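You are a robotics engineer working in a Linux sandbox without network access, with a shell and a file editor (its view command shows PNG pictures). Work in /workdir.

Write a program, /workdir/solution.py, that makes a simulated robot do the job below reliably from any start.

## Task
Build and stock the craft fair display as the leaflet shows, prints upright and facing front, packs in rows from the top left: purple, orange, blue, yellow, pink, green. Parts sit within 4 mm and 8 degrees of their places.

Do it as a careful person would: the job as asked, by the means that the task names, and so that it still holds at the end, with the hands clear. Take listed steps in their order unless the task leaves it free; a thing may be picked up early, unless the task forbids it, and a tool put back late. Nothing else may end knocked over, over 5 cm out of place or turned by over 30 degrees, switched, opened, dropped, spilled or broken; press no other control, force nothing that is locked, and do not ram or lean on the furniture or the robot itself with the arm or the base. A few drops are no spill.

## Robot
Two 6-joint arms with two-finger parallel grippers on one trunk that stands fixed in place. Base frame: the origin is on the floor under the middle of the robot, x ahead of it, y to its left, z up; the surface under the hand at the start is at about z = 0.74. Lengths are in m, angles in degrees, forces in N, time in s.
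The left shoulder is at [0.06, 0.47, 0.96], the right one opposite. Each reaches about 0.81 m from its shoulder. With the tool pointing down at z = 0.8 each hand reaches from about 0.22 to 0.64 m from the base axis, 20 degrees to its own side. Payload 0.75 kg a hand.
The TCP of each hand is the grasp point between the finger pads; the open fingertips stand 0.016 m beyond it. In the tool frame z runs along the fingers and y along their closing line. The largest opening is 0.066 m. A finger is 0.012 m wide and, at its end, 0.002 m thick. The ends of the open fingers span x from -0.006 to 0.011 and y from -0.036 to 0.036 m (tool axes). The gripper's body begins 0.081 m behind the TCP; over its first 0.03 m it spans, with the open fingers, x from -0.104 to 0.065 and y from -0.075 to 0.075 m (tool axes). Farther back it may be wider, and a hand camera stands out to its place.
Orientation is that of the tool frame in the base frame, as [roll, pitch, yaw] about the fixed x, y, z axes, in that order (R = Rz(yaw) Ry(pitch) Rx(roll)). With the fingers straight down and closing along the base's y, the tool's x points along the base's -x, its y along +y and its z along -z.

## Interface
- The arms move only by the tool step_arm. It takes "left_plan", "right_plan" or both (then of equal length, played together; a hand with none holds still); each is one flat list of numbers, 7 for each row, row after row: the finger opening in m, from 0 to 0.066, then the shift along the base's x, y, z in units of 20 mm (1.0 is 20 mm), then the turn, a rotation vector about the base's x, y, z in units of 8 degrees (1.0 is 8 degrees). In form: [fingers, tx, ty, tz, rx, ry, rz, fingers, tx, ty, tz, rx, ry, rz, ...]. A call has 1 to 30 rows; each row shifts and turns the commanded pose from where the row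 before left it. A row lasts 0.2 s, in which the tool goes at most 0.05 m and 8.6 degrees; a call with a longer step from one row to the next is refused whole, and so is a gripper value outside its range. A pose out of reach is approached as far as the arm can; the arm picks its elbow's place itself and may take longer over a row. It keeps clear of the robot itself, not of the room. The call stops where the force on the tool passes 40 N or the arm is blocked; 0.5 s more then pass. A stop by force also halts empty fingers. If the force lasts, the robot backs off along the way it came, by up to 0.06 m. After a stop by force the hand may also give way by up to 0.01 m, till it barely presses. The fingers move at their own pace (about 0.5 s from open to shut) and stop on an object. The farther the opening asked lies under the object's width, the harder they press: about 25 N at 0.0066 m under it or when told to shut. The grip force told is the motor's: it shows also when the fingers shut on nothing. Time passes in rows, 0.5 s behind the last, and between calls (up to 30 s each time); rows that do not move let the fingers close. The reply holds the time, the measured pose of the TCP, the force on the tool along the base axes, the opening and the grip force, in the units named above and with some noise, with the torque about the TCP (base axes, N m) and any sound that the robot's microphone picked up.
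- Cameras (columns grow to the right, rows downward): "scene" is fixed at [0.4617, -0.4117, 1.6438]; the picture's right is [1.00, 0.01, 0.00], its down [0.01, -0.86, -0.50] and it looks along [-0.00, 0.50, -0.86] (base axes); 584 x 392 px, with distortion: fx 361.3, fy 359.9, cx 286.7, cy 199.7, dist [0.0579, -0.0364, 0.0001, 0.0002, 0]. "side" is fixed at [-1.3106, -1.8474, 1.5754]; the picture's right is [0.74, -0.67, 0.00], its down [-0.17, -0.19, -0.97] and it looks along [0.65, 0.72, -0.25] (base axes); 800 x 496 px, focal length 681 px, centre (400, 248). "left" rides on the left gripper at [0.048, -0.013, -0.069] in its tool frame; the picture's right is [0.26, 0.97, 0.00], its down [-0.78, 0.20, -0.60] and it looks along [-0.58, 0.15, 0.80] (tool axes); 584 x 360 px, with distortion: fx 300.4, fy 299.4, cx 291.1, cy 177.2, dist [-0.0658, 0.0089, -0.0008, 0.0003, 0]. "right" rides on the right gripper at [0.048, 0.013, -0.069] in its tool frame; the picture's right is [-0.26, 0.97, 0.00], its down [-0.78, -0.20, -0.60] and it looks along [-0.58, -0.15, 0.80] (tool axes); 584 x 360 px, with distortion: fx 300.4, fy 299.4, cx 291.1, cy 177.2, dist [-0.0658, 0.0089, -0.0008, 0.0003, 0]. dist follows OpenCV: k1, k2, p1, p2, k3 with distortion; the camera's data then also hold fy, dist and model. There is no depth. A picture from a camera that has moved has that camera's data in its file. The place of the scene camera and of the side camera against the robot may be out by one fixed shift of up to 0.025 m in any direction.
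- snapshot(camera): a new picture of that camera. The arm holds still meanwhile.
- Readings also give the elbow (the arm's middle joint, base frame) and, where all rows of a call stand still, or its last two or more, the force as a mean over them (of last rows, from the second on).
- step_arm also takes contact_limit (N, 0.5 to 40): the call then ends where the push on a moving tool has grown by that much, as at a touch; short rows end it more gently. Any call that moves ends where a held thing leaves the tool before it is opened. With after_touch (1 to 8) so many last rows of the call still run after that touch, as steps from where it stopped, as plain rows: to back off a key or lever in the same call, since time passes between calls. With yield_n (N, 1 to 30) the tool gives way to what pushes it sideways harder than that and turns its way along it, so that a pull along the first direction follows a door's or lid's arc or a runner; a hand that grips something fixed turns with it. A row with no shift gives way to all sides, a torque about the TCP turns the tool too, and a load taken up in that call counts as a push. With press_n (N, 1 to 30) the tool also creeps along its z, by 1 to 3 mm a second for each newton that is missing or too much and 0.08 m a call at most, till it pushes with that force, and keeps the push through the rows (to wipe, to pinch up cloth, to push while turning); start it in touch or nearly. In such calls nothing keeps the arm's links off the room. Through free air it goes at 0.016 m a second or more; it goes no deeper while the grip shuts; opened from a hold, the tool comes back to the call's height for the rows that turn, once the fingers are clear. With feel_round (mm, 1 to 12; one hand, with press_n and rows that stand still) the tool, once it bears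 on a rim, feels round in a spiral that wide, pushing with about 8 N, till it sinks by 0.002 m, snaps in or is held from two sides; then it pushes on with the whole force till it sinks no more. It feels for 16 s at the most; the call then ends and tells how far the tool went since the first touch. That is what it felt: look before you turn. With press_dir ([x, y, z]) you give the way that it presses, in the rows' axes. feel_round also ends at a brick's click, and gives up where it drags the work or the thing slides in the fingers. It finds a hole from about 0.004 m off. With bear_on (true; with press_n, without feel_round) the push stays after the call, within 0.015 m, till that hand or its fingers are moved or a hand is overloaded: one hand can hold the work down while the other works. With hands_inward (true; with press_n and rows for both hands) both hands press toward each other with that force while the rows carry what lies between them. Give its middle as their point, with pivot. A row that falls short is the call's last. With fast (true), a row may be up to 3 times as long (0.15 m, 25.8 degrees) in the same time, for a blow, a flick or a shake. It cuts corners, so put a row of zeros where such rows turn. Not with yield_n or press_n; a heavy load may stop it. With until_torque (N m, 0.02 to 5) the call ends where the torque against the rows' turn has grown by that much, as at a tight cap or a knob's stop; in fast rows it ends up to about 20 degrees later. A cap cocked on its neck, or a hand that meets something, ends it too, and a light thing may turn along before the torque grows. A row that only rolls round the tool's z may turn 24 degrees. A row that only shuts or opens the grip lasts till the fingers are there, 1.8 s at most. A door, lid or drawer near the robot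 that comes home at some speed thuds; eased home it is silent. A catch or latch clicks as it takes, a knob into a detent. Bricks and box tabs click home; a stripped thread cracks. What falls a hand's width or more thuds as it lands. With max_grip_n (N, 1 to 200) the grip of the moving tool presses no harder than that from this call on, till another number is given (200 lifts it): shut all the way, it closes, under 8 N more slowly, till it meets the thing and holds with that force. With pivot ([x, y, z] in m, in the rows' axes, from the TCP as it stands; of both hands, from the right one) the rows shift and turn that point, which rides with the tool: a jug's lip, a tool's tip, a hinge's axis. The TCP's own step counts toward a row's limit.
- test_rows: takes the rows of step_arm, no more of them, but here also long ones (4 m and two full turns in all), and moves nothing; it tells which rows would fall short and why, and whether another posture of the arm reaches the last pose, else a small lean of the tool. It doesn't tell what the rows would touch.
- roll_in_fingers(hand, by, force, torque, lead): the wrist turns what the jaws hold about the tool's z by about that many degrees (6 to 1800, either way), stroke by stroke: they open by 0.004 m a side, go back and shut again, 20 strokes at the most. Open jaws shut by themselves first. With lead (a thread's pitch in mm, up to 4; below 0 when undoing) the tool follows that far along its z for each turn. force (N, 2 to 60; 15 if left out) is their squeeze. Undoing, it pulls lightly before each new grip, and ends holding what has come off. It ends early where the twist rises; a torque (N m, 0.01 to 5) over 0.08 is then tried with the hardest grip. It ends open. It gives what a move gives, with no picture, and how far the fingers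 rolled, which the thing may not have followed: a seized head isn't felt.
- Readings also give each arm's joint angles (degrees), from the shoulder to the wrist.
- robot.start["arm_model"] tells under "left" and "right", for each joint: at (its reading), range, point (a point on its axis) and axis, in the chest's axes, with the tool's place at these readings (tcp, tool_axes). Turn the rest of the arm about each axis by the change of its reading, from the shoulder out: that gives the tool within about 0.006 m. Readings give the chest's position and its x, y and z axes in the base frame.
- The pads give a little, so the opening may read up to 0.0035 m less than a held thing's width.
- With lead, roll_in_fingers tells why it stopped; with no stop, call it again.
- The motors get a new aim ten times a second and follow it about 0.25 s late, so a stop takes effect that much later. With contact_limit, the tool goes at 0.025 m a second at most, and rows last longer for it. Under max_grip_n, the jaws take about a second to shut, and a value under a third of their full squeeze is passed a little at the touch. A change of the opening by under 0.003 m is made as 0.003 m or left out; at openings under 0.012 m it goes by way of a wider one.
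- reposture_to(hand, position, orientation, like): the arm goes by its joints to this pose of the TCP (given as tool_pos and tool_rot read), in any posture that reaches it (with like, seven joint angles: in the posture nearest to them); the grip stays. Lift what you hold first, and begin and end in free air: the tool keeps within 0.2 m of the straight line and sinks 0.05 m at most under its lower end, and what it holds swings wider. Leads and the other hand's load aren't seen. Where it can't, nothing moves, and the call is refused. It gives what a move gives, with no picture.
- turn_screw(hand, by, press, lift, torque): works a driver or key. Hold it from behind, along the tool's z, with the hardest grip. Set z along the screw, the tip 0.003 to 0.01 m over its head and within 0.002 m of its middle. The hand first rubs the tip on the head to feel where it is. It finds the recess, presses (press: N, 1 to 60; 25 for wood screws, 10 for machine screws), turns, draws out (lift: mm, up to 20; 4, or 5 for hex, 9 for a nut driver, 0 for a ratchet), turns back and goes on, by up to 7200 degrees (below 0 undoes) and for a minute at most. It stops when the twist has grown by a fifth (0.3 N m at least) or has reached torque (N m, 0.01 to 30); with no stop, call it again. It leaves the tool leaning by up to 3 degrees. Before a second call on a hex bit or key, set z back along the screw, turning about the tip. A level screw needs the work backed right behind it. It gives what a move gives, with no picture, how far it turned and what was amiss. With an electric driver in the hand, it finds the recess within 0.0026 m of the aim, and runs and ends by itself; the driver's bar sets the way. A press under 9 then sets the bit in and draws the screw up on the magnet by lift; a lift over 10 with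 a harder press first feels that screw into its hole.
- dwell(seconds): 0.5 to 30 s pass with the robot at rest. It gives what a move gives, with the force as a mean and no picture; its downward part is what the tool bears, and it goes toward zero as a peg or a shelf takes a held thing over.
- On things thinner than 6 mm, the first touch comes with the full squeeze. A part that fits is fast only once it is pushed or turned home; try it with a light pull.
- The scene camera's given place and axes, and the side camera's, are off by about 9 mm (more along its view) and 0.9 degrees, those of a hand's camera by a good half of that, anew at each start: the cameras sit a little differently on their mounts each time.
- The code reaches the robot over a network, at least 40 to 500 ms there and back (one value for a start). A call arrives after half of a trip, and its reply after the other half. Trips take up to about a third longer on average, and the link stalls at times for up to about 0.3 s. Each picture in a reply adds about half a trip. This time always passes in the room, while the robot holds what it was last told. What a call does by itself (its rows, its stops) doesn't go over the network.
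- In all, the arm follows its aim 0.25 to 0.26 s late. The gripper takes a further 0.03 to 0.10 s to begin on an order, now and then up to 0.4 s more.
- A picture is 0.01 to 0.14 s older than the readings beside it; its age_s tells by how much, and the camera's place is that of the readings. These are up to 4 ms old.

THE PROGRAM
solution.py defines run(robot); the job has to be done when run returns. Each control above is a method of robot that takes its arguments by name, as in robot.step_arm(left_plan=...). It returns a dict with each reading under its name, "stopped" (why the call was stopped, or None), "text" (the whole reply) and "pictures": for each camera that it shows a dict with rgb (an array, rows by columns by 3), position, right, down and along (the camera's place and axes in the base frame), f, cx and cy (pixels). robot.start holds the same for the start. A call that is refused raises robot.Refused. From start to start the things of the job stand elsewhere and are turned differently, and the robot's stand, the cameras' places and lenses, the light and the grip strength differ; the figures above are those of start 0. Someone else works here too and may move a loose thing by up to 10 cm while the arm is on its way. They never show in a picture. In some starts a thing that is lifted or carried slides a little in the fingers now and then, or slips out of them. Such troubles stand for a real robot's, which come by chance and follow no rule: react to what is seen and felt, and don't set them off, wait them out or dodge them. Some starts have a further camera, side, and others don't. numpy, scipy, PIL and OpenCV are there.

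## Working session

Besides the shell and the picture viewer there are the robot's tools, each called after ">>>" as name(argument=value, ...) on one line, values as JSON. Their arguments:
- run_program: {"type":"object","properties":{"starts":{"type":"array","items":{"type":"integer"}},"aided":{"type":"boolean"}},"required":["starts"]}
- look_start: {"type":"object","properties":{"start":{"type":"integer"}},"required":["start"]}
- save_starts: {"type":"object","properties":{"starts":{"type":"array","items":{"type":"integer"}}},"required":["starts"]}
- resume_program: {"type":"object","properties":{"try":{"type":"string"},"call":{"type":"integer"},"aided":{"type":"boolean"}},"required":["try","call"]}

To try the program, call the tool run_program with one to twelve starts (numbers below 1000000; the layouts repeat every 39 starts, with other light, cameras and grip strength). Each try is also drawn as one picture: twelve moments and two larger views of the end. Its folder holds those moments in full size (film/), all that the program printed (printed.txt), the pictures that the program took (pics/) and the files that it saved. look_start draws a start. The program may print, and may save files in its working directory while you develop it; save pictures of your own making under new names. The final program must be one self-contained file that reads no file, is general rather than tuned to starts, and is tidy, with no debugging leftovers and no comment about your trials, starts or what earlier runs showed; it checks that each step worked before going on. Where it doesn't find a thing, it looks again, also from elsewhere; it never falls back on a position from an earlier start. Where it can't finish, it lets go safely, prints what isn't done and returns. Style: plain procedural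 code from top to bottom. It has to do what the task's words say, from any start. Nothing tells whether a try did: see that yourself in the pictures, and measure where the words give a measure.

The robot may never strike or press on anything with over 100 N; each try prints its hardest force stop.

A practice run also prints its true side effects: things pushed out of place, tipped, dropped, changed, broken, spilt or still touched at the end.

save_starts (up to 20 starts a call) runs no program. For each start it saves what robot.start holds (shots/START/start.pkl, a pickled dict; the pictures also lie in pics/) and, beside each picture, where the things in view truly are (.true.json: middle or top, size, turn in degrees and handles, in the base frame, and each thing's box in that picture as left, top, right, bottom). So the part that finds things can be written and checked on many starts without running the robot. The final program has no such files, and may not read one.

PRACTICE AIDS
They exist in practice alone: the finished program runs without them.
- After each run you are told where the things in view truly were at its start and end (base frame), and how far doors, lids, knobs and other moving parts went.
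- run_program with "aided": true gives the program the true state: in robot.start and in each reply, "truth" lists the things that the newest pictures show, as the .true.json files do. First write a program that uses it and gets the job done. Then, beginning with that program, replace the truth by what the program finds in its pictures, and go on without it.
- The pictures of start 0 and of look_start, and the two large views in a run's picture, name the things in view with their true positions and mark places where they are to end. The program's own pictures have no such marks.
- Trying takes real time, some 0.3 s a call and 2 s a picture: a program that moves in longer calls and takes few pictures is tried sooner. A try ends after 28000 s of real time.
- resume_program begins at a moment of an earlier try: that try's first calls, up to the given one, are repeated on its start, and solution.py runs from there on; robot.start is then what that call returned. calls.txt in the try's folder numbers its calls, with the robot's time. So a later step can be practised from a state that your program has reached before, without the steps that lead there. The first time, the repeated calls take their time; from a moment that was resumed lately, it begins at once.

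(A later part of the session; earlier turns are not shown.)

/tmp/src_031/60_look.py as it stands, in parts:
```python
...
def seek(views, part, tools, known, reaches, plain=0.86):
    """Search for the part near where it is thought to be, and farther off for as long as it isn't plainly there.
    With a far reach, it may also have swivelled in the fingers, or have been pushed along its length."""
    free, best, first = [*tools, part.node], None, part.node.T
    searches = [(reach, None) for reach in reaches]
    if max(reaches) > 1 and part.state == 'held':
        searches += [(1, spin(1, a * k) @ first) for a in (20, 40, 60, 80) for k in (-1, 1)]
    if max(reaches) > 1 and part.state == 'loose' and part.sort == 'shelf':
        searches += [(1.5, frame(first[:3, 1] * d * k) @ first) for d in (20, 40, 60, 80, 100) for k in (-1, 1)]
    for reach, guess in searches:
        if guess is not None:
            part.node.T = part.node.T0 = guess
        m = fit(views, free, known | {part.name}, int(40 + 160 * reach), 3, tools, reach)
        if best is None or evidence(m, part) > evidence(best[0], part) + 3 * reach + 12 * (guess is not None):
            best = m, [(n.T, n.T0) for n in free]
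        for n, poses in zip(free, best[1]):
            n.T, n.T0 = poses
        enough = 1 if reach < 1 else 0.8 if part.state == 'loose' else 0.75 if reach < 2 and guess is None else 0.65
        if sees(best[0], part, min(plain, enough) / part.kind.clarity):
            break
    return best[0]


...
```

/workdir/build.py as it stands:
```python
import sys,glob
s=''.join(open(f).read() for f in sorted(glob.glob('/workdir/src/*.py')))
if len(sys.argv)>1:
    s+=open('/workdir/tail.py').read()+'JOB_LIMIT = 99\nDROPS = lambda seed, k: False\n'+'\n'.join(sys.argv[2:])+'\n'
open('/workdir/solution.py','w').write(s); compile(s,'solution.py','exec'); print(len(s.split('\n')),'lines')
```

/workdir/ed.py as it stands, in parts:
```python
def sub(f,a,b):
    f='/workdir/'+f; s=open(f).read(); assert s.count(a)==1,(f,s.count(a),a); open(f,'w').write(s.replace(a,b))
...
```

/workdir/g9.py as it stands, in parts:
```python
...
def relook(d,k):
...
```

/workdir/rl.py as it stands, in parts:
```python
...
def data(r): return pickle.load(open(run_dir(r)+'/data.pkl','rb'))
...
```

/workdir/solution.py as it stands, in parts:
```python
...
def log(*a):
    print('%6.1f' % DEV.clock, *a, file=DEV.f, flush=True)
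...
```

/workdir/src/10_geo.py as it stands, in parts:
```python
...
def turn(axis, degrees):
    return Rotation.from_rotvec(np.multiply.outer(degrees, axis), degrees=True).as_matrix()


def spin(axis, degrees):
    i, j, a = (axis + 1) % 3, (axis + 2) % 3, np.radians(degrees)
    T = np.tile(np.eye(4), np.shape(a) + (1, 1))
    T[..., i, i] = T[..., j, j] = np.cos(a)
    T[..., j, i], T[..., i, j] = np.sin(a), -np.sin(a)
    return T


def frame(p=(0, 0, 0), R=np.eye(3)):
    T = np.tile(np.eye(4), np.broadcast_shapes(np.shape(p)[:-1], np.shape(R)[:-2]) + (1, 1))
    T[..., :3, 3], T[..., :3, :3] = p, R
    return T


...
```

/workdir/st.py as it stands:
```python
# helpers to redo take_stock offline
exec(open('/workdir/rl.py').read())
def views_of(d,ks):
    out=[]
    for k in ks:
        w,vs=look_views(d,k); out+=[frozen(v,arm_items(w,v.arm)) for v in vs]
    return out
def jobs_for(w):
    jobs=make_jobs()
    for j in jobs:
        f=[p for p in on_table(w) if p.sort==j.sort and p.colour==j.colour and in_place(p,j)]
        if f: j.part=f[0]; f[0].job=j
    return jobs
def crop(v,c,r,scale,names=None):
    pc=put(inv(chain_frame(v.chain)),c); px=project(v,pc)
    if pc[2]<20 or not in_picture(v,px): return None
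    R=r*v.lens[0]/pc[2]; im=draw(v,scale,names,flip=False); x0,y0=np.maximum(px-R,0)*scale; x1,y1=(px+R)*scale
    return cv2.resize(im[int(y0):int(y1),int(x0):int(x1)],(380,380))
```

View /workdir/v/m.png

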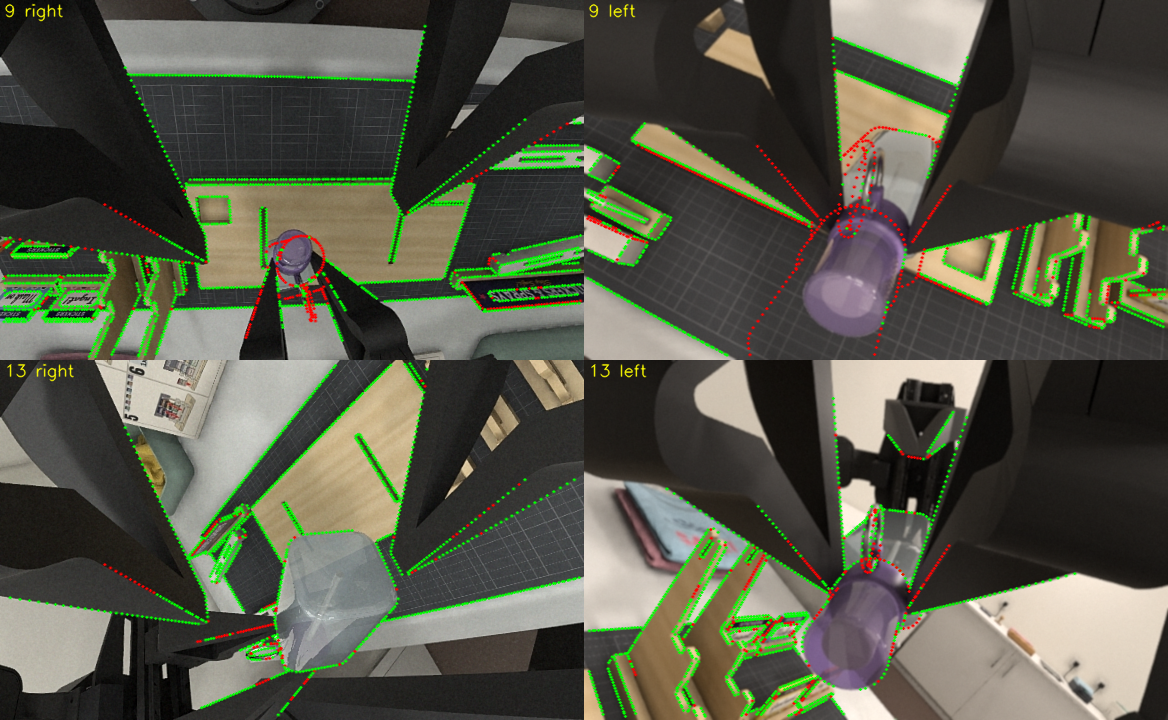

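```bash
cd /workdir && cp -r src /tmp/src_034 && cat g9.py; grep -n "^DOUBT" -A3 src/60_look.py; sed -n 33,41p runs/034_start150/log.txt | cut -c1-170
```

```text
exec(open('st.py').read())
def relook(d,k):
    L=d['looks'][k]; w=world_at(d,k,'before'); it=iter(L['pics'])
    global hand_view
    def hv(world,arm):
        v=pic_view(d,next(it),world); take_pose(arm,arm.shoulder@links(arm.side,v.q)[-1]); return Bag(rgb=v.rgb,lens=v.lens,chain=[arm.node,arm.mount],items=[])
    hand_view=hv
    arms=[w.arms[n=='right'] for n in L['arms']]; parts=[next(p for p in w.parts if p.name==n) for n in L['parts']]
    m=look(w,arms,parts)
    for p in parts: print(k,p.name,p.state,'%.2f/%d'%share_found(m,[p.name]),sees(m,p),refutes(m,p),to_six(pose_of(p)).round(1))
if __name__=='__main__':
    d=data('030_start129')
    for k in (29,33,38,42,47): relook(d,k)
    views=views_of(d,range(34,38)); w=world_at(d,33,'before'); w.arms=world_at(d,37).arms; jobs=jobs_for(w)
    review(w,jobs,views); print([(p.name,p.state,to_six(pose_of(p)).round(1)) for p in w.parts if p.sort=='shelf'])
    p=w.parts[8]; survey(w,views); find_anywhere(w,views,p); print(p.state,to_six(pose_of(p)).round(1))
4:DOUBT = {'stored': [0.6, 0.6, 0.3, 1.5, 1.5, 0.8], 'placed': [1, 1, 0.8, 2, 2, 1], 'loose': [3, 3, 1.5, 2, 2, 2.5],
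5-         'held': [4, 0.8, 4, 1.5, 4, 1.5]}
6-
7-
  68.4     play n23 l 4 at [121.1 -22.9  64.3] miss [ 1.1 -1.1  0.2] dq [ 0.14  0.08 -0.43 -0.43 -0.27  0.41] w 46.0 F [-8.8  3.4  4. ]
  70.0     play n24 l 4 at [122.  -44.6  51.4] miss [2.  0.7 0.5] dq [-0.15  0.14 -0.26  0.24 -0.05 -0.  ] w 46.0 F [-8.9  3.4  2.8]
  71.0     play n25 l 1 at [118.2 -45.5  51.3] miss [-1.8 -0.2  0.4] dq [ 0.07 -0.27  0.44 -0.03  0.08 -0.03] w 46.0 F [11.1 -4.8 -3.9]
  72.0     play n26 l 1 at [119.6 -45.1  51.3] miss [-0.3  0.3  0.4] dq [-0.05 -0.07  0.21  0.33  0.09 -0.23] w 46.0 F [-8.7  4.   3.6]
  73.4     play n27 l 2 at [122.5 -45.7  52.1] miss [ 2.9 -0.6  0.8] dq [-0.01  0.32 -0.87 -0.27 -0.17  0.1 ] w 33.3 F [-1.2 -0.6  1.6]
  75.3   STOPPED stopped in row 4 (left hand): the held thing left the tool; the commanded pose is now the measured one
  75.3     play n28 l 3 at [122.4 -44.5  75.1] miss [-0.2  1.2 -1. ] dq [-0.13  0.16 -0.16 -0.19  0.36 -0.06] w 23.0 F [-0.2  0.7 -0.8]
  75.3 SETBACK in pick_up stopped: stopped in row 4 (left hand): the held thing left the tool; the commanded pose is now the measured one
  75.3 SETBACK in do_job stopped: stopped in row 4 (left hand): the held thing left the tool; the commanded pose is now the measured one
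```

```bash
cd /workdir && python - <<'EOF'
exec(open('ed.py').read())
sub('src/60_look.py',"""        searches += [(1, spin(1, a * k) @ first) for a in (20, 40, 60, 80) for k in (-1, 1)]
""","""        searches += [(1, spin(1, a * k) @ first) for a in (20, 40, 60, 80) for k in (-1, 1)]
        searches += [(1, frame(turn(Y, a) @ Z * 22) @ first) for a in (0, -40, 40, -80, 80)]
""")
sub('src/60_look.py',"it may also have swivelled in the fingers, or","it may also have swivelled or slid in the fingers, or")
EOF
cat > g14.py <<'EOF'
exec(open('g9.py').read().split("if __name__")[0])
import time
d=data('034_start150')
for k in (9,10,11,12,13):
    t=time.time(); relook(d,k); print('   %.1fs'%(time.time()-t))
EOF
OMP_NUM_THREADS=1 python g14.py; grep -l "not seen in the hand" runs/02[5-9]*/log.txt runs/03*/log.txt
```

```text
9 spray held 0.79/267 True False [-41.4 -62.2 113.4  -3.9 -48.4  13.5]
   7.3s
10 spray held 0.80/239 True False [ 29.5 261.3  28.6  -6.8 -67.9 -10.2]
   4.1s
11 spray held 0.78/308 True False [-116.8  -72.7  288.6  -76.4  -76.9  -39.8]
   4.7s
12 spray held 0.73/237 True False [ 16.3 201.1  21.1  -4.4 -63.8 -12.2]
   4.2s
13 spray held 0.75/310 True False [ -52.1 -196.   259.2  -76.3  -67.8  -23.3]
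   2.3s
runs/027_start63/log.txt
runs/027_start64/log.txt
runs/027_start65/log.txt
runs/031_start145/log.txt
runs/034_start150/log.txt
```

```bash
cd /workdir && cat > g14.py <<'EOF'
exec(open('g9.py').read().split("if __name__")[0])
import re
for r in ('031_start145','027_start63','027_start64','027_start65'):
    L=open(f'runs/{r}/log.txt').read().split('\n'); d=data(r); done=set()
    for i,l in enumerate(L):
        if 'not seen in the hand' in l and len(done)<3:
            j=max(j for j in range(i) if 'look#' in L[j]); k=int(re.search(r'look#(\d+)',L[j]).group(1))
            if k in done: continue
            done.add(k); print(r,'was',L[j+1][12:110].strip())
            try: relook(d,k)
            except Exception as e: print('  err',e)
EOF
OMP_NUM_THREADS=1 python g14.py 2>&1 | cut -c1-160; python build.py && python unused.py; grep -n -i "start [0-9]\|trial\|debug\|TODO\|open(\|pickle\|truth" solution.py; awk 'length>140' solution.py | wc -l; head -16 solution.py
```

```text
031_start145 was side 1 held 0.59/193 at [-122.2  -49.2  116.    -5.8    2.3   12.4] moved [-0.  -0.1 -0.6 -0.4 -
8 side 1 held 0.59/193 False False [-122.2  -49.2  116.    -5.8    2.3   12.4]
027_start63 was pack 4 held 0.48/447 at [-102.   -73.5  212.3   73.8  -30.1  -56. ] moved [-1.4 -0.1  0.1 -0.2 -
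  err index 4 is out of bounds for axis 0 with size 4
027_start63 was pack 4 held 0.48/427 at [ -99.9 -128.5  158.8   51.4  -26.2  -49.3] moved [-0.9  0.4  0.1 -0.  -
  err index 4 is out of bounds for axis 0 with size 4
027_start63 was pack 4 held 0.48/425 at [-125.6 -106.4  181.    47.5  -31.1  -45.9] moved [-0.7  0.3  0.5 -0.1 -
  err index 4 is out of bounds for axis 0 with size 4
027_start64 was pack 6 held 0.51/269 at [ -1.3  42.5 112.9  -0.5  -1.7   0.2] moved [ 0.1 -0.1  0.1 -0.  -0.   0
  err index 4 is out of bounds for axis 0 with size 4
027_start64 was pack 6 held 0.48/307 at [ -8.1  46.7 109.6  -0.3  -0.7   0.1] moved [-0.1 -0.2 -0.   0.   0.  -0
  err index 4 is out of bounds for axis 0 with size 4
027_start65 was pack 6 held 0.59/268 at [ -81.9 -141.4  244.2  -39.1  -13.3   11.3] moved [-1.  -0.6  0.4 -0.2 -
  err index 4 is out of bounds for axis 0 with size 4
2487 lines
unused arg spray_guesses kind
longest 140 12
1083:    first, trials, worths, seen = [(n.T, n.T0) for n in [last, *free]], [], np.zeros(len(part.ways)), False
1091:        trials.append([(n.T, n.T0) for n in [last, *free]])
1094:    for n, poses in zip([last, *free], trials[part.ways.argmax()]):
0
"""Build and stock the craft fair display.

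The scene camera finds the board. The hand cameras then fit the outlines of the kit to their pictures, which gives
the parts' poses and the arms' true places. Each part is picked up, handed over if need be, and lowered into its
slot while the other hand watches. After any setback, and at the end, the whole table is looked over again.
"""
import itertools
from functools import lru_cache
from types import SimpleNamespace as Bag

import cv2
import numpy as np
from scipy.ndimage import gaussian_filter, map_coordinates
from scipy.optimize import least_squares, linear_sum_assignment
from scipy.spatial import ConvexHull
from scipy.spatial.transform import Rotation
```

```bash
cd /workdir && sed -i 's/\btrials\b/tried/g' src/60_look.py && grep -n "\btried\b" src/*.py | cut -c1-150 && python build.py && tail -8 solution.py && cp solution.py /tmp/final_035.py && rm -rf /tmp/src_035 && cp -r src /tmp/src_035 && md5sum solution.py
```

```text
src/60_look.py:124:    first, tried, worths, seen = [(n.T, n.T0) for n in [last, *free]], [], np.zeros(len(part.ways)), False
src/60_look.py:132:        tried.append([(n.T, n.T0) for n in [last, *free]])
src/60_look.py:135:    for n, poses in zip([last, *free], tried[part.ways.argmax()]):
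src/60_look.py:420:            tried = poses @ from_six(rng.normal(size=(len(poses), 6)) * stride * rng.random((len(poses), 6)) ** 2)
src/60_look.py:421:            found = worth(tried)
src/60_look.py:422:            poses[found > best], best = tried[found > best], np.maximum(found, best)
2487 lines


def run(robot):
    world, jobs = make_world(robot), make_jobs()
    build(world, jobs)
    withdraw(world, jobs)
    undone = [job.name for job in jobs if not job.part or job.askew]
    print('Not done: ' + ', '.join(undone) if undone else 'The display is built and stocked.')
c93ae5548d5fe69861fba391ff1879af  solution.py
```

>>> run_program(starts=[158,159,160,161,162,163,164,165,166,167,168,169])

```text
start 158: the program ran to its end; ended at 680 s after 385 calls; force stops 0; side effects: none; picture: runs/035_start158/film.png
truly, at the start (base frame, m): stepped side middle [0.511, -0.149, 0.831], turned -90.0 degrees; stepped side middle [0.511, -0.197, 0.831], turned -90.0 degrees; slotted shelf middle [0.38, 0.37, 0.759], turned -88.0 degrees; slotted shelf middle [0.325, 0.27, 0.759], turned -95.0 degrees; slotted shelf middle [0.469, 0.467, 0.759], turned -103.0 degrees; navy sign middle [0.58, 0.366, 0.782], turned -90.0 degrees; pink sticker pack middle [0.57, -0.259, 0.781], turned -90.0 degrees; green sticker pack middle [0.38, -0.337, 0.781], turned -90.0 degrees; blue sticker pack middle [0.57, -0.337, 0.781], turned -90.0 degrees; yellow sticker pack middle [0.475, -0.259, 0.781], turned -90.0 degrees; purple sticker pack middle [0.38, -0.259, 0.781], turned -90.0 degrees; orange sticker pack middle [0.475, -0.337, 0.781], turned -90.0 degrees; price tag middle [0.365, 0.186, 0.78], turned -90.0 degrees; purple tester spray middle [0.354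, 0.05, 0.799], turned -18.0 degrees; display board middle [0.465, 0.056, 0.752], turned -90.0 degrees; display base middle [0.495, 0.056, 0.755], turned -90.0 degrees
truly, at the end (base frame, m): stepped side middle [0.495, 0.141, 0.831], turned -90.0 degrees; stepped side middle [0.495, -0.029, 0.831], turned -90.0 degrees; slotted shelf middle [0.485, 0.056, 0.804], turned -90.0 degrees; slotted shelf middle [0.523, 0.057, 0.828], turned -90.0 degrees; slotted shelf middle [0.447, 0.057, 0.78], turned -90.0 degrees; navy sign middle [0.554, 0.056, 0.908], turned -90.0 degrees; pink sticker pack middle [0.448, 0.096, 0.808], turned -90.0 degrees; green sticker pack middle [0.448, 0.016, 0.808], turned -90.0 degrees; blue sticker pack middle [0.485, 0.095, 0.832], turned -90.0 degrees; yellow sticker pack middle [0.486, 0.017, 0.832], turned -90.0 degrees; purple sticker pack middle [0.524, 0.096, 0.856], turned -90.0 degrees; orange sticker pack middle [0.524, 0.017, 0.856], turned -90.0 degrees; price tag middle [0.447, 0.196, 0.78], turned -90.0 degrees; purple tester spray middle [0.453, -0.093, 0.803], turned -90.0 degrees
The display is built and stocked.

start 159: the program ran to its end; ended at 738 s after 375 calls; force stops 0; side effects: none; picture: runs/035_start159/film.png
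truly, at the start (base frame, m): stepped side middle [0.511, -0.149, 0.831], turned -90.0 degrees; stepped side middle [0.511, -0.197, 0.831], turned -90.0 degrees; slotted shelf middle [0.341, 0.382, 0.759], turned 113.0 degrees; slotted shelf middle [0.435, 0.368, 0.759], turned -90.0 degrees; slotted shelf middle [0.49, 0.366, 0.759], turned -92.0 degrees; navy sign middle [0.58, 0.366, 0.782], turned -90.0 degrees; pink sticker pack middle [0.57, -0.259, 0.781], turned -90.0 degrees; green sticker pack middle [0.38, -0.337, 0.781], turned -90.0 degrees; blue sticker pack middle [0.57, -0.337, 0.781], turned -90.0 degrees; yellow sticker pack middle [0.475, -0.259, 0.781], turned -90.0 degrees; purple sticker pack middle [0.38, -0.259, 0.781], turned -90.0 degrees; orange sticker pack middle [0.475, -0.337, 0.781], turned -90.0 degrees; price tag middle [0.365, 0.186, 0.78], turned -90.0 degrees; purple tester spray middle [0.317, -0.085, 0.799], turned -83.0 degrees; display board middle [0.465, 0.056, 0.752], turned -90.0 degrees; display base middle [0.495, 0.056, 0.755], turned -90.0 degrees
truly, at the end (base frame, m): stepped side middle [0.496, 0.141, 0.831], turned -90.0 degrees; stepped side middle [0.496, -0.029, 0.831], turned -90.0 degrees; slotted shelf middle [0.524, 0.055, 0.828], turned -90.0 degrees; slotted shelf middle [0.486, 0.055, 0.804], turned -90.0 degrees; slotted shelf middle [0.448, 0.056, 0.78], turned -90.0 degrees; navy sign middle [0.556, 0.056, 0.908], turned -90.0 degrees; pink sticker pack middle [0.449, 0.095, 0.808], turned -90.0 degrees; green sticker pack middle [0.448, 0.017, 0.808], turned -90.0 degrees; blue sticker pack middle [0.487, 0.096, 0.832], turned -90.0 degrees; yellow sticker pack middle [0.487, 0.016, 0.832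], turned -90.0 degrees; purple sticker pack middle [0.524, 0.095, 0.856], turned -90.0 degrees; orange sticker pack middle [0.524, 0.015, 0.856], turned -90.0 degrees; price tag middle [0.447, 0.196, 0.78], turned -89.0 degrees; purple tester spray middle [0.453, -0.093, 0.803], turned -90.0 degrees
The display is built and stocked.

start 160: the program ran to its end; ended at 709 s after 383 calls; force stops 0; side effects: none; picture: runs/035_start160/film.png
truly, at the start (base frame, m): stepped side middle [0.511, -0.149, 0.831], turned -90.0 degrees; stepped side middle [0.511, -0.197, 0.831], turned -90.0 degrees; slotted shelf middle [0.349, 0.371, 0.759], turned 75.0 degrees; slotted shelf middle [0.545, 0.411, 0.759], turned 90.0 degrees; slotted shelf middle [0.623, 0.444, 0.759], turned -95.0 degrees; navy sign middle [0.58, 0.366, 0.782], turned -90.0 degrees; pink sticker pack middle [0.57, -0.259, 0.781], turned -90.0 degrees; green sticker pack middle [0.38, -0.337, 0.781], turned -90.0 degrees; blue sticker pack middle [0.57, -0.337, 0.781], turned -90.0 degrees; yellow sticker pack middle [0.475, -0.259, 0.781], turned -90.0 degrees; purple sticker pack middle [0.38, -0.259, 0.781], turned -90.0 degrees; orange sticker pack middle [0.475, -0.337, 0.781], turned -90.0 degrees; price tag middle [0.365, 0.186, 0.78], turned -90.0 degrees; purple tester spray middle [0.357, -0.11, 0.799], turned -170.0 degrees; display base middle [0.495, 0.056, 0.755], turned -90.0 degrees; display board middle [0.465, 0.056, 0.752], turned -90.0 degrees
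truly, at the end (base frame, m): stepped side middle [0.496, -0.029, 0.831], turned -90.0 degrees; stepped side middle [0.496, 0.141, 0.831], turned -90.0 degrees; slotted shelf middle [0.447, 0.055, 0.78], turned 90.0 degrees; slotted shelf middle [0.486, 0.055, 0.804], turned 90.0 degrees; slotted shelf middle [0.524, 0.056, 0.828], turned -90.0 degrees; navy sign middle [0.556, 0.055, 0.908], turned -90.0 degrees; pink sticker pack middle [0.448, 0.095, 0.808], turned -90.0 degrees; green sticker pack middle [0.448, 0.015, 0.808], turned -90.0 degrees; blue sticker pack middle [0.486, 0.095, 0.832], turned -90.0 degrees; yellow sticker pack middle [0.486, 0.016, 0.832], turned -90.0 degrees; purple sticker pack middle [0.524, 0.095, 0.856], turned -90.0 degrees; orange sticker pack middle [0.524, 0.016, 0.856], turned -90.0 degrees; price tag middle [0.447, 0.196, 0.78], turned -90.0 degrees; purple tester spray middle [0.454, -0.093, 0.803], turned -90.0 degrees
top shelf: the shelf 3 has slid too far for the arm to reach its place
The display is built and stocked.

start 161: the program ran to its end; ended at 716 s after 375 calls; force stops 0; side effects: none; picture: runs/035_start161/film.png
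truly, at the start (base frame, m): stepped side middle [0.511, -0.149, 0.831], turned -90.0 degrees; stepped side middle [0.511, -0.197, 0.831], turned -90.0 degrees; slotted shelf middle [0.331, 0.425, 0.759], turned 103.0 degrees; slotted shelf middle [0.435, 0.368, 0.759], turned -90.0 degrees; slotted shelf middle [0.531, 0.39, 0.759], turned -88.0 degrees; navy sign middle [0.58, 0.366, 0.782], turned -90.0 degrees; pink sticker pack middle [0.57, -0.259, 0.781], turned -90.0 degrees; green sticker pack middle [0.38, -0.337, 0.781], turned -90.0 degrees; blue sticker pack middle [0.57, -0.337, 0.781], turned -90.0 degrees; yellow sticker pack middle [0.475, -0.259, 0.781], turned -90.0 degrees; purple sticker pack middle [0.38, -0.259, 0.781], turned -90.0 degrees; orange sticker pack middle [0.475, -0.337, 0.781], turned -90.0 degrees; price tag middle [0.365, 0.186, 0.78], turned -90.0 degrees; purple tester spray middle [0.309, -0.34, 0.799], turned 142.0 degrees; display base middle [0.495, 0.056, 0.755], turned -90.0 degrees; display board middle [0.465, 0.056, 0.752], turned -90.0 degrees
truly, at the end (base frame, m): stepped side middle [0.496, 0.141, 0.831], turned -90.0 degrees; stepped side middle [0.496, -0.029, 0.831], turned -90.0 degrees; slotted shelf middle [0.486, 0.055, 0.804], turned 90.0 degrees; slotted shelf middle [0.448, 0.056, 0.78], turned -90.0 degrees; slotted shelf middle [0.524, 0.056, 0.828], turned -90.0 degrees; navy sign middle [0.556, 0.055, 0.908], turned -90.0 degrees; pink sticker pack middle [0.449, 0.095, 0.808], turned -90.0 degrees; green sticker pack middle [0.448, 0.016, 0.808], turned -90.0 degrees; blue sticker pack middle [0.487, 0.095, 0.832], turned -90.0 degrees; yellow sticker pack middle [0.487, 0.014, 0.832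], turned -90.0 degrees; purple sticker pack middle [0.525, 0.095, 0.856], turned -90.0 degrees; orange sticker pack middle [0.525, 0.015, 0.856], turned -90.0 degrees; price tag middle [0.447, 0.197, 0.78], turned -90.0 degrees; purple tester spray middle [0.454, -0.094, 0.803], turned -90.0 degrees
The display is built and stocked.

start 162: the program ran to its end; ended at 721 s after 407 calls; force stops 0; side effects: none; picture: runs/035_start162/film.png
truly, at the start (base frame, m): stepped side middle [0.461, -0.049, 0.831], turned -90.0 degrees; stepped side middle [0.461, -0.097, 0.831], turned -90.0 degrees; slotted shelf middle [0.599, 0.535, 0.75], turned -90.0 degrees; slotted shelf middle [0.385, 0.468, 0.759], turned -90.0 degrees; slotted shelf middle [0.476, 0.55, 0.759], turned 78.0 degrees; navy sign middle [0.53, 0.466, 0.782], turned -90.0 degrees; pink sticker pack middle [0.52, -0.159, 0.781], turned -90.0 degrees; green sticker pack middle [0.33, -0.237, 0.781], turned -90.0 degrees; blue sticker pack middle [0.52, -0.237, 0.781], turned -90.0 degrees; yellow sticker pack middle [0.425, -0.159, 0.781], turned -90.0 degrees; purple sticker pack middle [0.33, -0.159, 0.781], turned -90.0 degrees; orange sticker pack middle [0.425, -0.237, 0.781], turned -90.0 degrees; price tag middle [0.315, 0.286, 0.78], turned -90.0 degrees; purple tester spray middle [0.57, 0.019, 0.799], turned -24.0 degrees; display base middle [0.445, 0.156, 0.755], turned -90.0 degrees; display board middle [0.415, 0.156, 0.752], turned -90.0 degrees
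truly, at the end (base frame, m): stepped side middle [0.446, 0.241, 0.831], turned -90.0 degrees; stepped side middle [0.446, 0.071, 0.831], turned -90.0 degrees; slotted shelf middle [0.473, 0.156, 0.828], turned -90.0 degrees; slotted shelf middle [0.398, 0.156, 0.78], turned -90.0 degrees; slotted shelf middle [0.435, 0.155, 0.804], turned 90.0 degrees; navy sign middle [0.506, 0.156, 0.908], turned -90.0 degrees; pink sticker pack middle [0.399, 0.197, 0.808], turned -90.0 degrees; green sticker pack middle [0.399, 0.117, 0.808], turned -90.0 degrees; blue sticker pack middle [0.436, 0.195, 0.832], turned -90.0 degrees; yellow sticker pack middle [0.435, 0.116, 0.832], turned -90.0 degrees; purple sticker pack middle [0.473, 0.197, 0.856], turned -90.0 degrees; orange sticker pack middle [0.473, 0.117, 0.856], turned -90.0 degrees; price tag middle [0.398, 0.298, 0.78], turned -90.0 degrees; purple tester spray middle [0.403, 0.007, 0.803], turned -90.0 degrees; display base middle [0.445, 0.156, 0.755], turned -90.0 degrees; blue mask filter middle [0.69, -0.62, 0.903], its own corners [[0.645, -0.564, 0.903], [0.655, -0.683, 0.903], [0.735, -0.676, 0.903], [0.725, -0.557, 0.903]], 100% lying open
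The display is built and stocked.

start 163: the program ran to its end; ended at 753 s after 394 calls; force stops 0; side effects: none; picture: runs/035_start163/film.png
truly, at the start (base frame, m): stepped side middle [0.511, -0.099, 0.831], turned -90.0 degrees; stepped side middle [0.511, -0.147, 0.831], turned -90.0 degrees; slotted shelf middle [0.331, 0.266, 0.759], turned -85.0 degrees; slotted shelf middle [0.62, 0.452, 0.759], turned -88.0 degrees; slotted shelf middle [0.518, 0.479, 0.759], turned -93.0 degrees; navy sign middle [0.58, 0.416, 0.782], turned -90.0 degrees; pink sticker pack middle [0.57, -0.209, 0.781], turned -90.0 degrees; green sticker pack middle [0.38, -0.287, 0.781], turned -90.0 degrees; blue sticker pack middle [0.57, -0.287, 0.781], turned -90.0 degrees; yellow sticker pack middle [0.475, -0.209, 0.781], turned -90.0 degrees; purple sticker pack middle [0.38, -0.209, 0.781], turned -90.0 degrees; orange sticker pack middle [0.475, -0.287, 0.781], turned -90.0 degrees; price tag middle [0.365, 0.236, 0.78], turned -90.0 degrees; purple tester spray middle [0.309, -0.25, 0.799], turned 152.0 degrees; display base middle [0.495, 0.106, 0.755], turned -90.0 degrees; display board middle [0.465, 0.106, 0.752], turned -90.0 degrees
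truly, at the end (base frame, m): stepped side middle [0.495, 0.191, 0.831], turned -90.0 degrees; stepped side middle [0.495, 0.021, 0.831], turned -90.0 degrees; slotted shelf middle [0.485, 0.106, 0.804], turned -90.0 degrees; slotted shelf middle [0.524, 0.107, 0.828], turned -90.0 degrees; slotted shelf middle [0.447, 0.106, 0.78], turned -90.0 degrees; navy sign middle [0.555, 0.107, 0.908], turned -90.0 degrees; pink sticker pack middle [0.448, 0.145, 0.808], turned -90.0 degrees; green sticker pack middle [0.447, 0.066, 0.808], turned -90.0 degrees; blue sticker pack middle [0.485, 0.145, 0.832], turned -90.0 degrees; yellow sticker pack middle [0.485, 0.067, 0.832], turned -90.0 degrees; purple sticker pack middle [0.524, 0.147, 0.856], turned -90.0 degrees; orange sticker pack middle [0.524, 0.067, 0.856], turned -90.0 degrees; price tag middle [0.447, 0.247, 0.78], turned -90.0 degrees; purple tester spray middle [0.454, -0.043, 0.803], turned -90.0 degrees
The display is built and stocked.

start 164: the program ran to its end; ended at 684 s after 394 calls; force stops 0; side effects: none; picture: runs/035_start164/film.png
truly, at the start (base frame, m): stepped side middle [0.511, -0.149, 0.831], turned -90.0 degrees; stepped side middle [0.511, -0.197, 0.831], turned -90.0 degrees; slotted shelf middle [0.38, 0.37, 0.759], turned -88.0 degrees; slotted shelf middle [0.321, 0.362, 0.759], turned -91.0 degrees; slotted shelf middle [0.498, 0.353, 0.759], turned -57.0 degrees; navy sign middle [0.58, 0.366, 0.782], turned -90.0 degrees; pink sticker pack middle [0.57, -0.259, 0.781], turned -90.0 degrees; green sticker pack middle [0.38, -0.337, 0.781], turned -90.0 degrees; blue sticker pack middle [0.57, -0.337, 0.781], turned -90.0 degrees; yellow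 sticker pack middle [0.475, -0.259, 0.781], turned -90.0 degrees; purple sticker pack middle [0.38, -0.259, 0.781], turned -90.0 degrees; orange sticker pack middle [0.475, -0.337, 0.781], turned -90.0 degrees; price tag middle [0.365, 0.186, 0.78], turned -90.0 degrees; purple tester spray middle [0.325, -0.35, 0.799], turned 17.0 degrees; display base middle [0.495, 0.056, 0.755], turned -90.0 degrees; display board middle [0.465, 0.056, 0.752], turned -90.0 degrees
truly, at the end (base frame, m): stepped side middle [0.496, 0.141, 0.831], turned -90.0 degrees; stepped side middle [0.496, -0.029, 0.831], turned -90.0 degrees; slotted shelf middle [0.524, 0.057, 0.828], turned -90.0 degrees; slotted shelf middle [0.485, 0.056, 0.804], turned -90.0 degrees; slotted shelf middle [0.447, 0.055, 0.78], turned -90.0 degrees; navy sign middle [0.556, 0.056, 0.908], turned -90.0 degrees; pink sticker pack middle [0.448, 0.095, 0.808], turned -90.0 degrees; green sticker pack middle [0.448, 0.016, 0.808], turned -90.0 degrees; blue sticker pack middle [0.486, 0.096, 0.832], turned -90.0 degrees; yellow sticker pack middle [0.485, 0.016, 0.832], turned -90.0 degrees; purple sticker pack middle [0.524, 0.096, 0.856], turned -90.0 degrees; orange sticker pack middle [0.524, 0.016, 0.856], turned -90.0 degrees; price tag middle [0.447, 0.197, 0.78], turned -90.0 degrees; purple tester spray middle [0.454, -0.093, 0.803], turned -91.0 degrees
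The display is built and stocked.

start 165: the program ran to its end; ended at 776 s after 389 calls; force stops 0; side effects: none; picture: runs/035_start165/film.png
truly, at the start (base frame, m): stepped side middle [0.511, -0.149, 0.831], turned -90.0 degrees; stepped side middle [0.511, -0.197, 0.831], turned -90.0 degrees; slotted shelf middle [0.337, 0.373, 0.759], turned 65.0 degrees; slotted shelf middle [0.426, 0.433, 0.759], turned 89.0 degrees; slotted shelf middle [0.648, 0.325, 0.75], turned 90.0 degrees; navy sign middle [0.58, 0.366, 0.782], turned -90.0 degrees; pink sticker pack middle [0.57, -0.259, 0.781], turned -90.0 degrees; green sticker pack middle [0.38, -0.337, 0.781], turned -90.0 degrees; blue sticker pack middle [0.57, -0.337, 0.781], turned -90.0 degrees; yellow sticker pack middle [0.475, -0.259, 0.781], turned -90.0 degrees; purple sticker pack middle [0.38, -0.259, 0.781], turned -90.0 degrees; orange sticker pack middle [0.475, -0.337, 0.781], turned -90.0 degrees; price tag middle [0.365, 0.186, 0.78], turned -90.0 degrees; purple tester spray middle [0.317, -0.276, 0.799], turned -115.0 degrees; display base middle [0.495, 0.056, 0.755], turned -90.0 degrees; display board middle [0.465, 0.056, 0.752], turned -90.0 degrees
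truly, at the end (base frame, m): stepped side middle [0.495, 0.141, 0.831], turned -90.0 degrees; stepped side middle [0.496, -0.029, 0.831], turned -90.0 degrees; slotted shelf middle [0.448, 0.055, 0.78], turned 90.0 degrees; slotted shelf middle [0.486, 0.056, 0.804], turned 90.0 degrees; slotted shelf middle [0.524, 0.056, 0.828], turned 90.0 degrees; navy sign middle [0.556, 0.056, 0.908], turned -90.0 degrees; pink sticker pack middle [0.448, 0.094, 0.808], turned -90.0 degrees; green sticker pack middle [0.448, 0.014, 0.808], turned -90.0 degrees; blue sticker pack middle [0.486, 0.095, 0.832], turned -90.0 degrees; yellow sticker pack middle [0.486, 0.016, 0.832], turned -90.0 degrees; purple sticker pack middle [0.524, 0.096, 0.856], turned -90.0 degrees; orange sticker pack middle [0.524, 0.016, 0.856], turned -90.0 degrees; price tag middle [0.447, 0.197, 0.78], turned -90.0 degrees; purple tester spray middle [0.454, -0.093, 0.803], turned -90.0 degrees
The display is built and stocked.

start 166: the program ran to its end; ended at 831 s after 406 calls; force stops 0; side effects: none; picture: runs/035_start166/film.png
truly, at the start (base frame, m): stepped side middle [0.511, -0.099, 0.831], turned -90.0 degrees; stepped side middle [0.511, -0.147, 0.831], turned -90.0 degrees; slotted shelf middle [0.311, 0.472, 0.759], turned -80.0 degrees; slotted shelf middle [0.435, 0.418, 0.759], turned -90.0 degrees; slotted shelf middle [0.49, 0.416, 0.759], turned -92.0 degrees; navy sign middle [0.58, 0.416, 0.782], turned -90.0 degrees; pink sticker pack middle [0.57, -0.209, 0.781], turned -90.0 degrees; green sticker pack middle [0.38, -0.287, 0.781], turned -90.0 degrees; blue sticker pack middle [0.57, -0.287, 0.781], turned -90.0 degrees; yellow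 sticker pack middle [0.475, -0.209, 0.781], turned -90.0 degrees; purple sticker pack middle [0.38, -0.209, 0.781], turned -90.0 degrees; orange sticker pack middle [0.475, -0.287, 0.781], turned -90.0 degrees; price tag middle [0.365, 0.236, 0.78], turned -90.0 degrees; purple tester spray middle [0.324, 0.078, 0.799], turned -134.0 degrees; display board middle [0.465, 0.106, 0.752], turned -90.0 degrees; display base middle [0.495, 0.106, 0.755], turned -90.0 degrees
truly, at the end (base frame, m): stepped side middle [0.496, 0.191, 0.831], turned -90.0 degrees; stepped side middle [0.496, 0.021, 0.831], turned -90.0 degrees; slotted shelf middle [0.485, 0.107, 0.804], turned -90.0 degrees; slotted shelf middle [0.448, 0.106, 0.78], turned -90.0 degrees; slotted shelf middle [0.524, 0.106, 0.828], turned -90.0 degrees; navy sign middle [0.556, 0.106, 0.908], turned -90.0 degrees; pink sticker pack middle [0.448, 0.145, 0.808], turned -90.0 degrees; green sticker pack middle [0.448, 0.066, 0.808], turned -90.0 degrees; blue sticker pack middle [0.486, 0.146, 0.832], turned -90.0 degrees; yellow sticker pack middle [0.485, 0.068, 0.832], turned -90.0 degrees; purple sticker pack middle [0.525, 0.145, 0.856], turned -90.0 degrees; orange sticker pack middle [0.525, 0.066, 0.856], turned -90.0 degrees; price tag middle [0.447, 0.246, 0.78], turned -90.0 degrees; purple tester spray middle [0.454, -0.043, 0.803], turned -90.0 degrees
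bottom shelf: the shelf 1 is not seen where it was
tester spray: the spray needs another grip
The display is built and stocked.

start 167: the program ran to its end; ended at 927 s after 425 calls; force stops 1, the hardest at 40 N; side effects: none; picture: runs/035_start167/film.png
truly, at the start (base frame, m): stepped side middle [0.511, -0.149, 0.831], turned -90.0 degrees; stepped side middle [0.511, -0.197, 0.831], turned -90.0 degrees; slotted shelf middle [0.326, 0.423, 0.759], turned 55.0 degrees; slotted shelf middle [0.321, 0.138, 0.759], turned -81.0 degrees; slotted shelf middle [0.534, 0.429, 0.759], turned 88.0 degrees; navy sign middle [0.58, 0.366, 0.782], turned -90.0 degrees; pink sticker pack middle [0.57, -0.259, 0.781], turned -90.0 degrees; green sticker pack middle [0.38, -0.337, 0.781], turned -90.0 degrees; blue sticker pack middle [0.57, -0.337, 0.781], turned -90.0 degrees; yellow sticker pack middle [0.475, -0.259, 0.781], turned -90.0 degrees; purple sticker pack middle [0.38, -0.259, 0.781], turned -90.0 degrees; orange sticker pack middle [0.475, -0.337, 0.781], turned -90.0 degrees; price tag middle [0.365, 0.186, 0.78], turned -90.0 degrees; purple tester spray middle [0.324, -0.126, 0.799], turned -109.0 degrees; display board middle [0.465, 0.056, 0.752], turned -90.0 degrees; display base middle [0.495, 0.056, 0.755], turned -90.0 degrees
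truly, at the end (base frame, m): stepped side middle [0.496, 0.141, 0.831], turned -90.0 degrees; stepped side middle [0.496, -0.029, 0.831], turned -90.0 degrees; slotted shelf middle [0.486, 0.056, 0.804], turned 90.0 degrees; slotted shelf middle [0.448, 0.056, 0.78], turned -90.0 degrees; slotted shelf middle [0.524, 0.056, 0.828], turned 90.0 degrees; navy sign middle [0.556, 0.056, 0.908], turned -90.0 degrees; pink sticker pack middle [0.448, 0.096, 0.808], turned -90.0 degrees; green sticker pack middle [0.449, 0.017, 0.808], turned -90.0 degrees; blue sticker pack middle [0.487, 0.096, 0.832], turned -90.0 degrees; yellow sticker pack middle [0.487, 0.017, 0.832], turned -90.0 degrees; purple sticker pack middle [0.524, 0.096, 0.856], turned -90.0 degrees; orange sticker pack middle [0.525, 0.016, 0.856], turned -90.0 degrees; price tag middle [0.448, 0.196, 0.78], turned -90.0 degrees; purple tester spray middle [0.452, -0.093, 0.803], turned -90.0 degrees
left side: stopped: stopped in row 5 (right hand): the force on the tool passed its limit at 40 N (the readings are from after the stop); the commanded pose is now the measured one
The display is built and stocked.

start 168: the program ran to its end; ended at 481 s after 246 calls; force stops 0; side effects: none; picture: runs/035_start168/film.png
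truly, at the start (base frame, m): stepped side middle [0.511, -0.149, 0.831], turned -90.0 degrees; stepped side middle [0.511, -0.197, 0.831], turned -90.0 degrees; slotted shelf middle [0.544, 0.398, 0.759], turned -89.0 degrees; slotted shelf middle [0.435, 0.368, 0.759], turned -90.0 degrees; slotted shelf middle [0.333, 0.372, 0.759], turned -85.0 degrees; navy sign middle [0.58, 0.366, 0.782], turned -90.0 degrees; pink sticker pack middle [0.57, -0.259, 0.781], turned -90.0 degrees; green sticker pack middle [0.38, -0.337, 0.781], turned -90.0 degrees; blue sticker pack middle [0.57, -0.337, 0.781], turned -90.0 degrees; yellow sticker pack middle [0.475, -0.259, 0.781], turned -90.0 degrees; purple sticker pack middle [0.38, -0.259, 0.781], turned -90.0 degrees; orange sticker pack middle [0.475, -0.337, 0.781], turned -90.0 degrees; price tag middle [0.365, 0.186, 0.78], turned -90.0 degrees; purple tester spray middle [0.317, -0.329, 0.799], turned 50.0 degrees; display base middle [0.495, 0.056, 0.755], turned -90.0 degrees; display board middle [0.465, 0.056, 0.752], turned -90.0 degrees
truly, at the end (base frame, m): stepped side middle [0.495, 0.141, 0.831], turned -90.0 degrees; stepped side middle [0.495, -0.029, 0.831], turned -90.0 degrees; slotted shelf middle [0.522, 0.056, 0.828], turned -90.0 degrees; slotted shelf middle [0.485, 0.056, 0.804], turned -90.0 degrees; slotted shelf middle [0.446, 0.056, 0.78], turned -90.0 degrees; navy sign middle [0.609, 0.372, 0.758], turned -90.0 degrees; pink sticker pack middle [0.57, -0.259, 0.781], turned -90.0 degrees; green sticker pack middle [0.38, -0.337, 0.781], turned -90.0 degrees; blue sticker pack middle [0.57, -0.337, 0.781], turned -90.0 degrees; yellow sticker pack middle [0.475, -0.259, 0.781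], turned -90.0 degrees; purple sticker pack middle [0.38, -0.259, 0.781], turned -90.0 degrees; orange sticker pack middle [0.475, -0.337, 0.781], turned -90.0 degrees; price tag middle [0.365, 0.186, 0.78], turned -90.0 degrees; purple tester spray middle [0.317, -0.329, 0.799], turned 50.0 degrees
sign: the sign has slipped out
sign: no way to take the part
sign: no way to take the part
sign: no way to take the part
sign: no way to take the part
sign: no way to take the part
sign: no way to take the part
Not done: sign, purple pack, orange pack, blue pack, yellow pack, pink pack, green pack, tester spray, price tag

start 169: the program ran to its end; ended at 769 s after 380 calls; force stops 0; side effects: none; picture: runs/035_start169/film.png
truly, at the start (base frame, m): stepped side middle [0.511, -0.149, 0.831], turned -90.0 degrees; stepped side middle [0.511, -0.197, 0.831], turned -90.0 degrees; slotted shelf middle [0.333, 0.375, 0.759], turned 60.0 degrees; slotted shelf middle [0.448, 0.379, 0.759], turned -91.0 degrees; slotted shelf middle [0.49, 0.366, 0.759], turned -92.0 degrees; navy sign middle [0.58, 0.366, 0.782], turned -90.0 degrees; pink sticker pack middle [0.57, -0.259, 0.781], turned -90.0 degrees; green sticker pack middle [0.38, -0.337, 0.781], turned -90.0 degrees; blue sticker pack middle [0.57, -0.337, 0.781], turned -90.0 degrees; yellow sticker pack middle [0.475, -0.259, 0.781], turned -90.0 degrees; purple sticker pack middle [0.38, -0.259, 0.781], turned -90.0 degrees; orange sticker pack middle [0.475, -0.337, 0.781], turned -90.0 degrees; price tag middle [0.365, 0.186, 0.78], turned -90.0 degrees; purple tester spray middle [0.615, -0.084, 0.799], turned -124.0 degrees; display board middle [0.465, 0.056, 0.752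], turned -90.0 degrees; display base middle [0.495, 0.056, 0.755], turned -90.0 degrees
truly, at the end (base frame, m): stepped side middle [0.495, 0.141, 0.831], turned -90.0 degrees; stepped side middle [0.496, -0.029, 0.831], turned -90.0 degrees; slotted shelf middle [0.447, 0.055, 0.78], turned 90.0 degrees; slotted shelf middle [0.486, 0.055, 0.804], turned -90.0 degrees; slotted shelf middle [0.524, 0.056, 0.828], turned -90.0 degrees; navy sign middle [0.555, 0.057, 0.908], turned -90.0 degrees; pink sticker pack middle [0.448, 0.094, 0.808], turned -90.0 degrees; green sticker pack middle [0.448, 0.015, 0.808], turned -90.0 degrees; blue sticker pack middle [0.486, 0.095, 0.832], turned -90.0 degrees; yellow sticker pack middle [0.486, 0.016, 0.832], turned -90.0 degrees; purple sticker pack middle [0.524, 0.095, 0.856], turned -90.0 degrees; orange sticker pack middle [0.524, 0.016, 0.856], turned -90.0 degrees; price tag middle [0.446, 0.196, 0.78], turned -90.0 degrees; purple tester spray middle [0.453, -0.093, 0.803], turned -90.0 degrees
The display is built and stocked.
```

View /workdir/runs/035_start168/film.png

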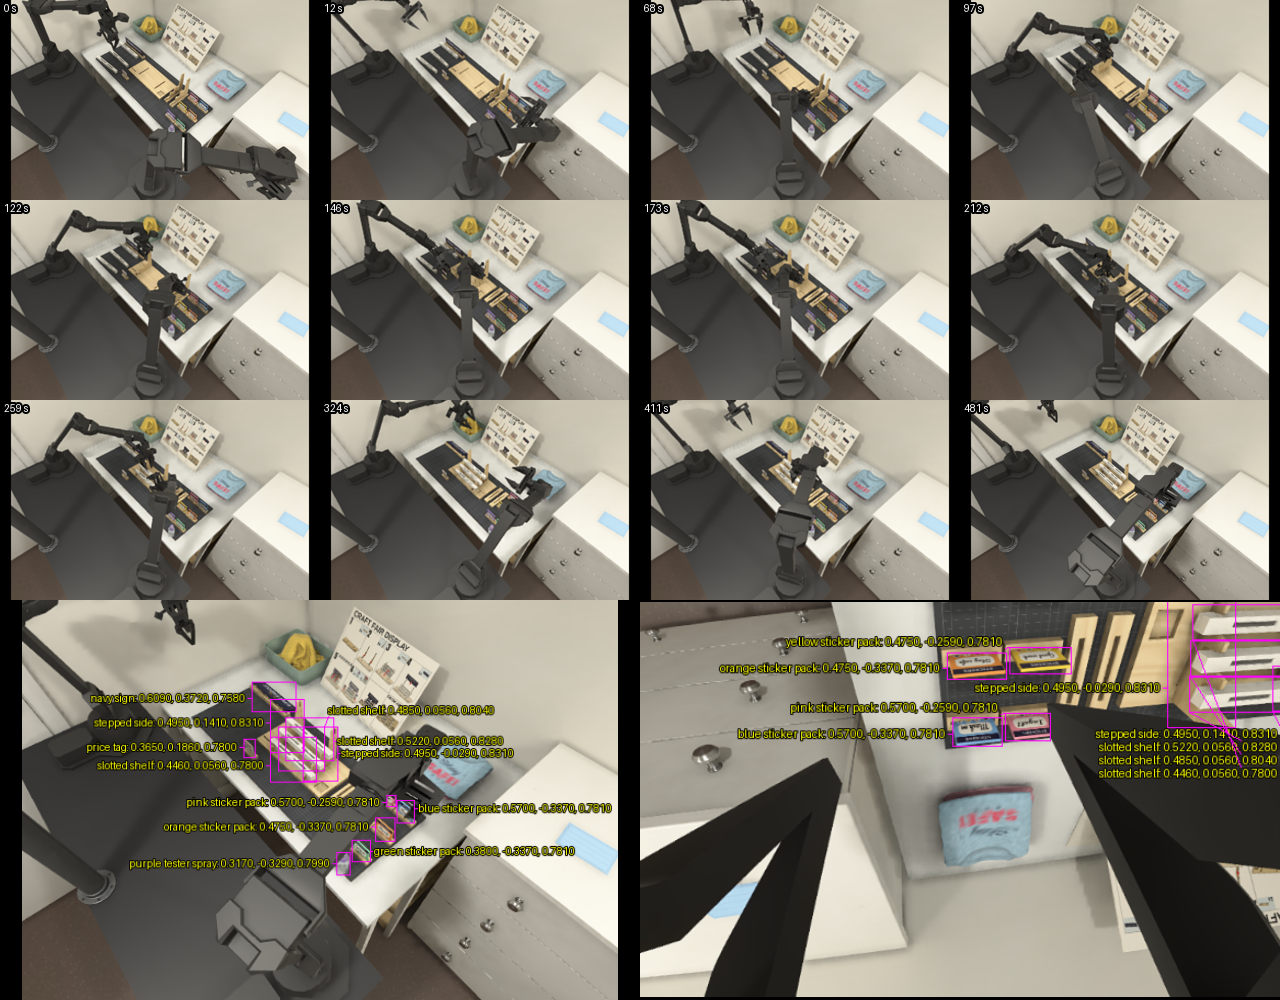

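```bash
cd /workdir; grep -n -i "force on\|left the tool" runs/035_start167/calls.txt | cut -c1-200 | head; head -50 runs/035_start167/calls.txt | cut -c1-110 | tail -32; ls runs/035_start168/pics | tail -5; ls runs/035_start168/pics | wc -l
```

```text
19 32.6 s snapshot
20 69.7 s step_arm
21 71.3 s step_arm
22 71.7 s snapshot
23 75.0 s step_arm
24 76.7 s step_arm
25 78.2 s step_arm
26 79.6 s step_arm
27 81.6 s step_arm
28 83.1 s step_arm
29 84.9 s step_arm
30 91.0 s step_arm
31 91.3 s snapshot
32 92.0 s snapshot
33 95.5 s step_arm
34 95.8 s snapshot
35 96.5 s snapshot
36 100.1 s step_arm
37 100.4 s snapshot
38 110.0 s step_arm
39 110.3 s snapshot
40 114.0 s step_arm
41 114.4 s snapshot
42 117.0 s step_arm
43 117.3 s snapshot
44 124.7 s step_arm
45 125.9 s step_arm
46 126.3 s snapshot
47 129.0 s step_arm
48 129.3 s snapshot
49 133.5 s step_arm
50 133.8 s snapshot
275_right.png
277_left.json
277_left.png
278_right.json
278_right.png
208
```

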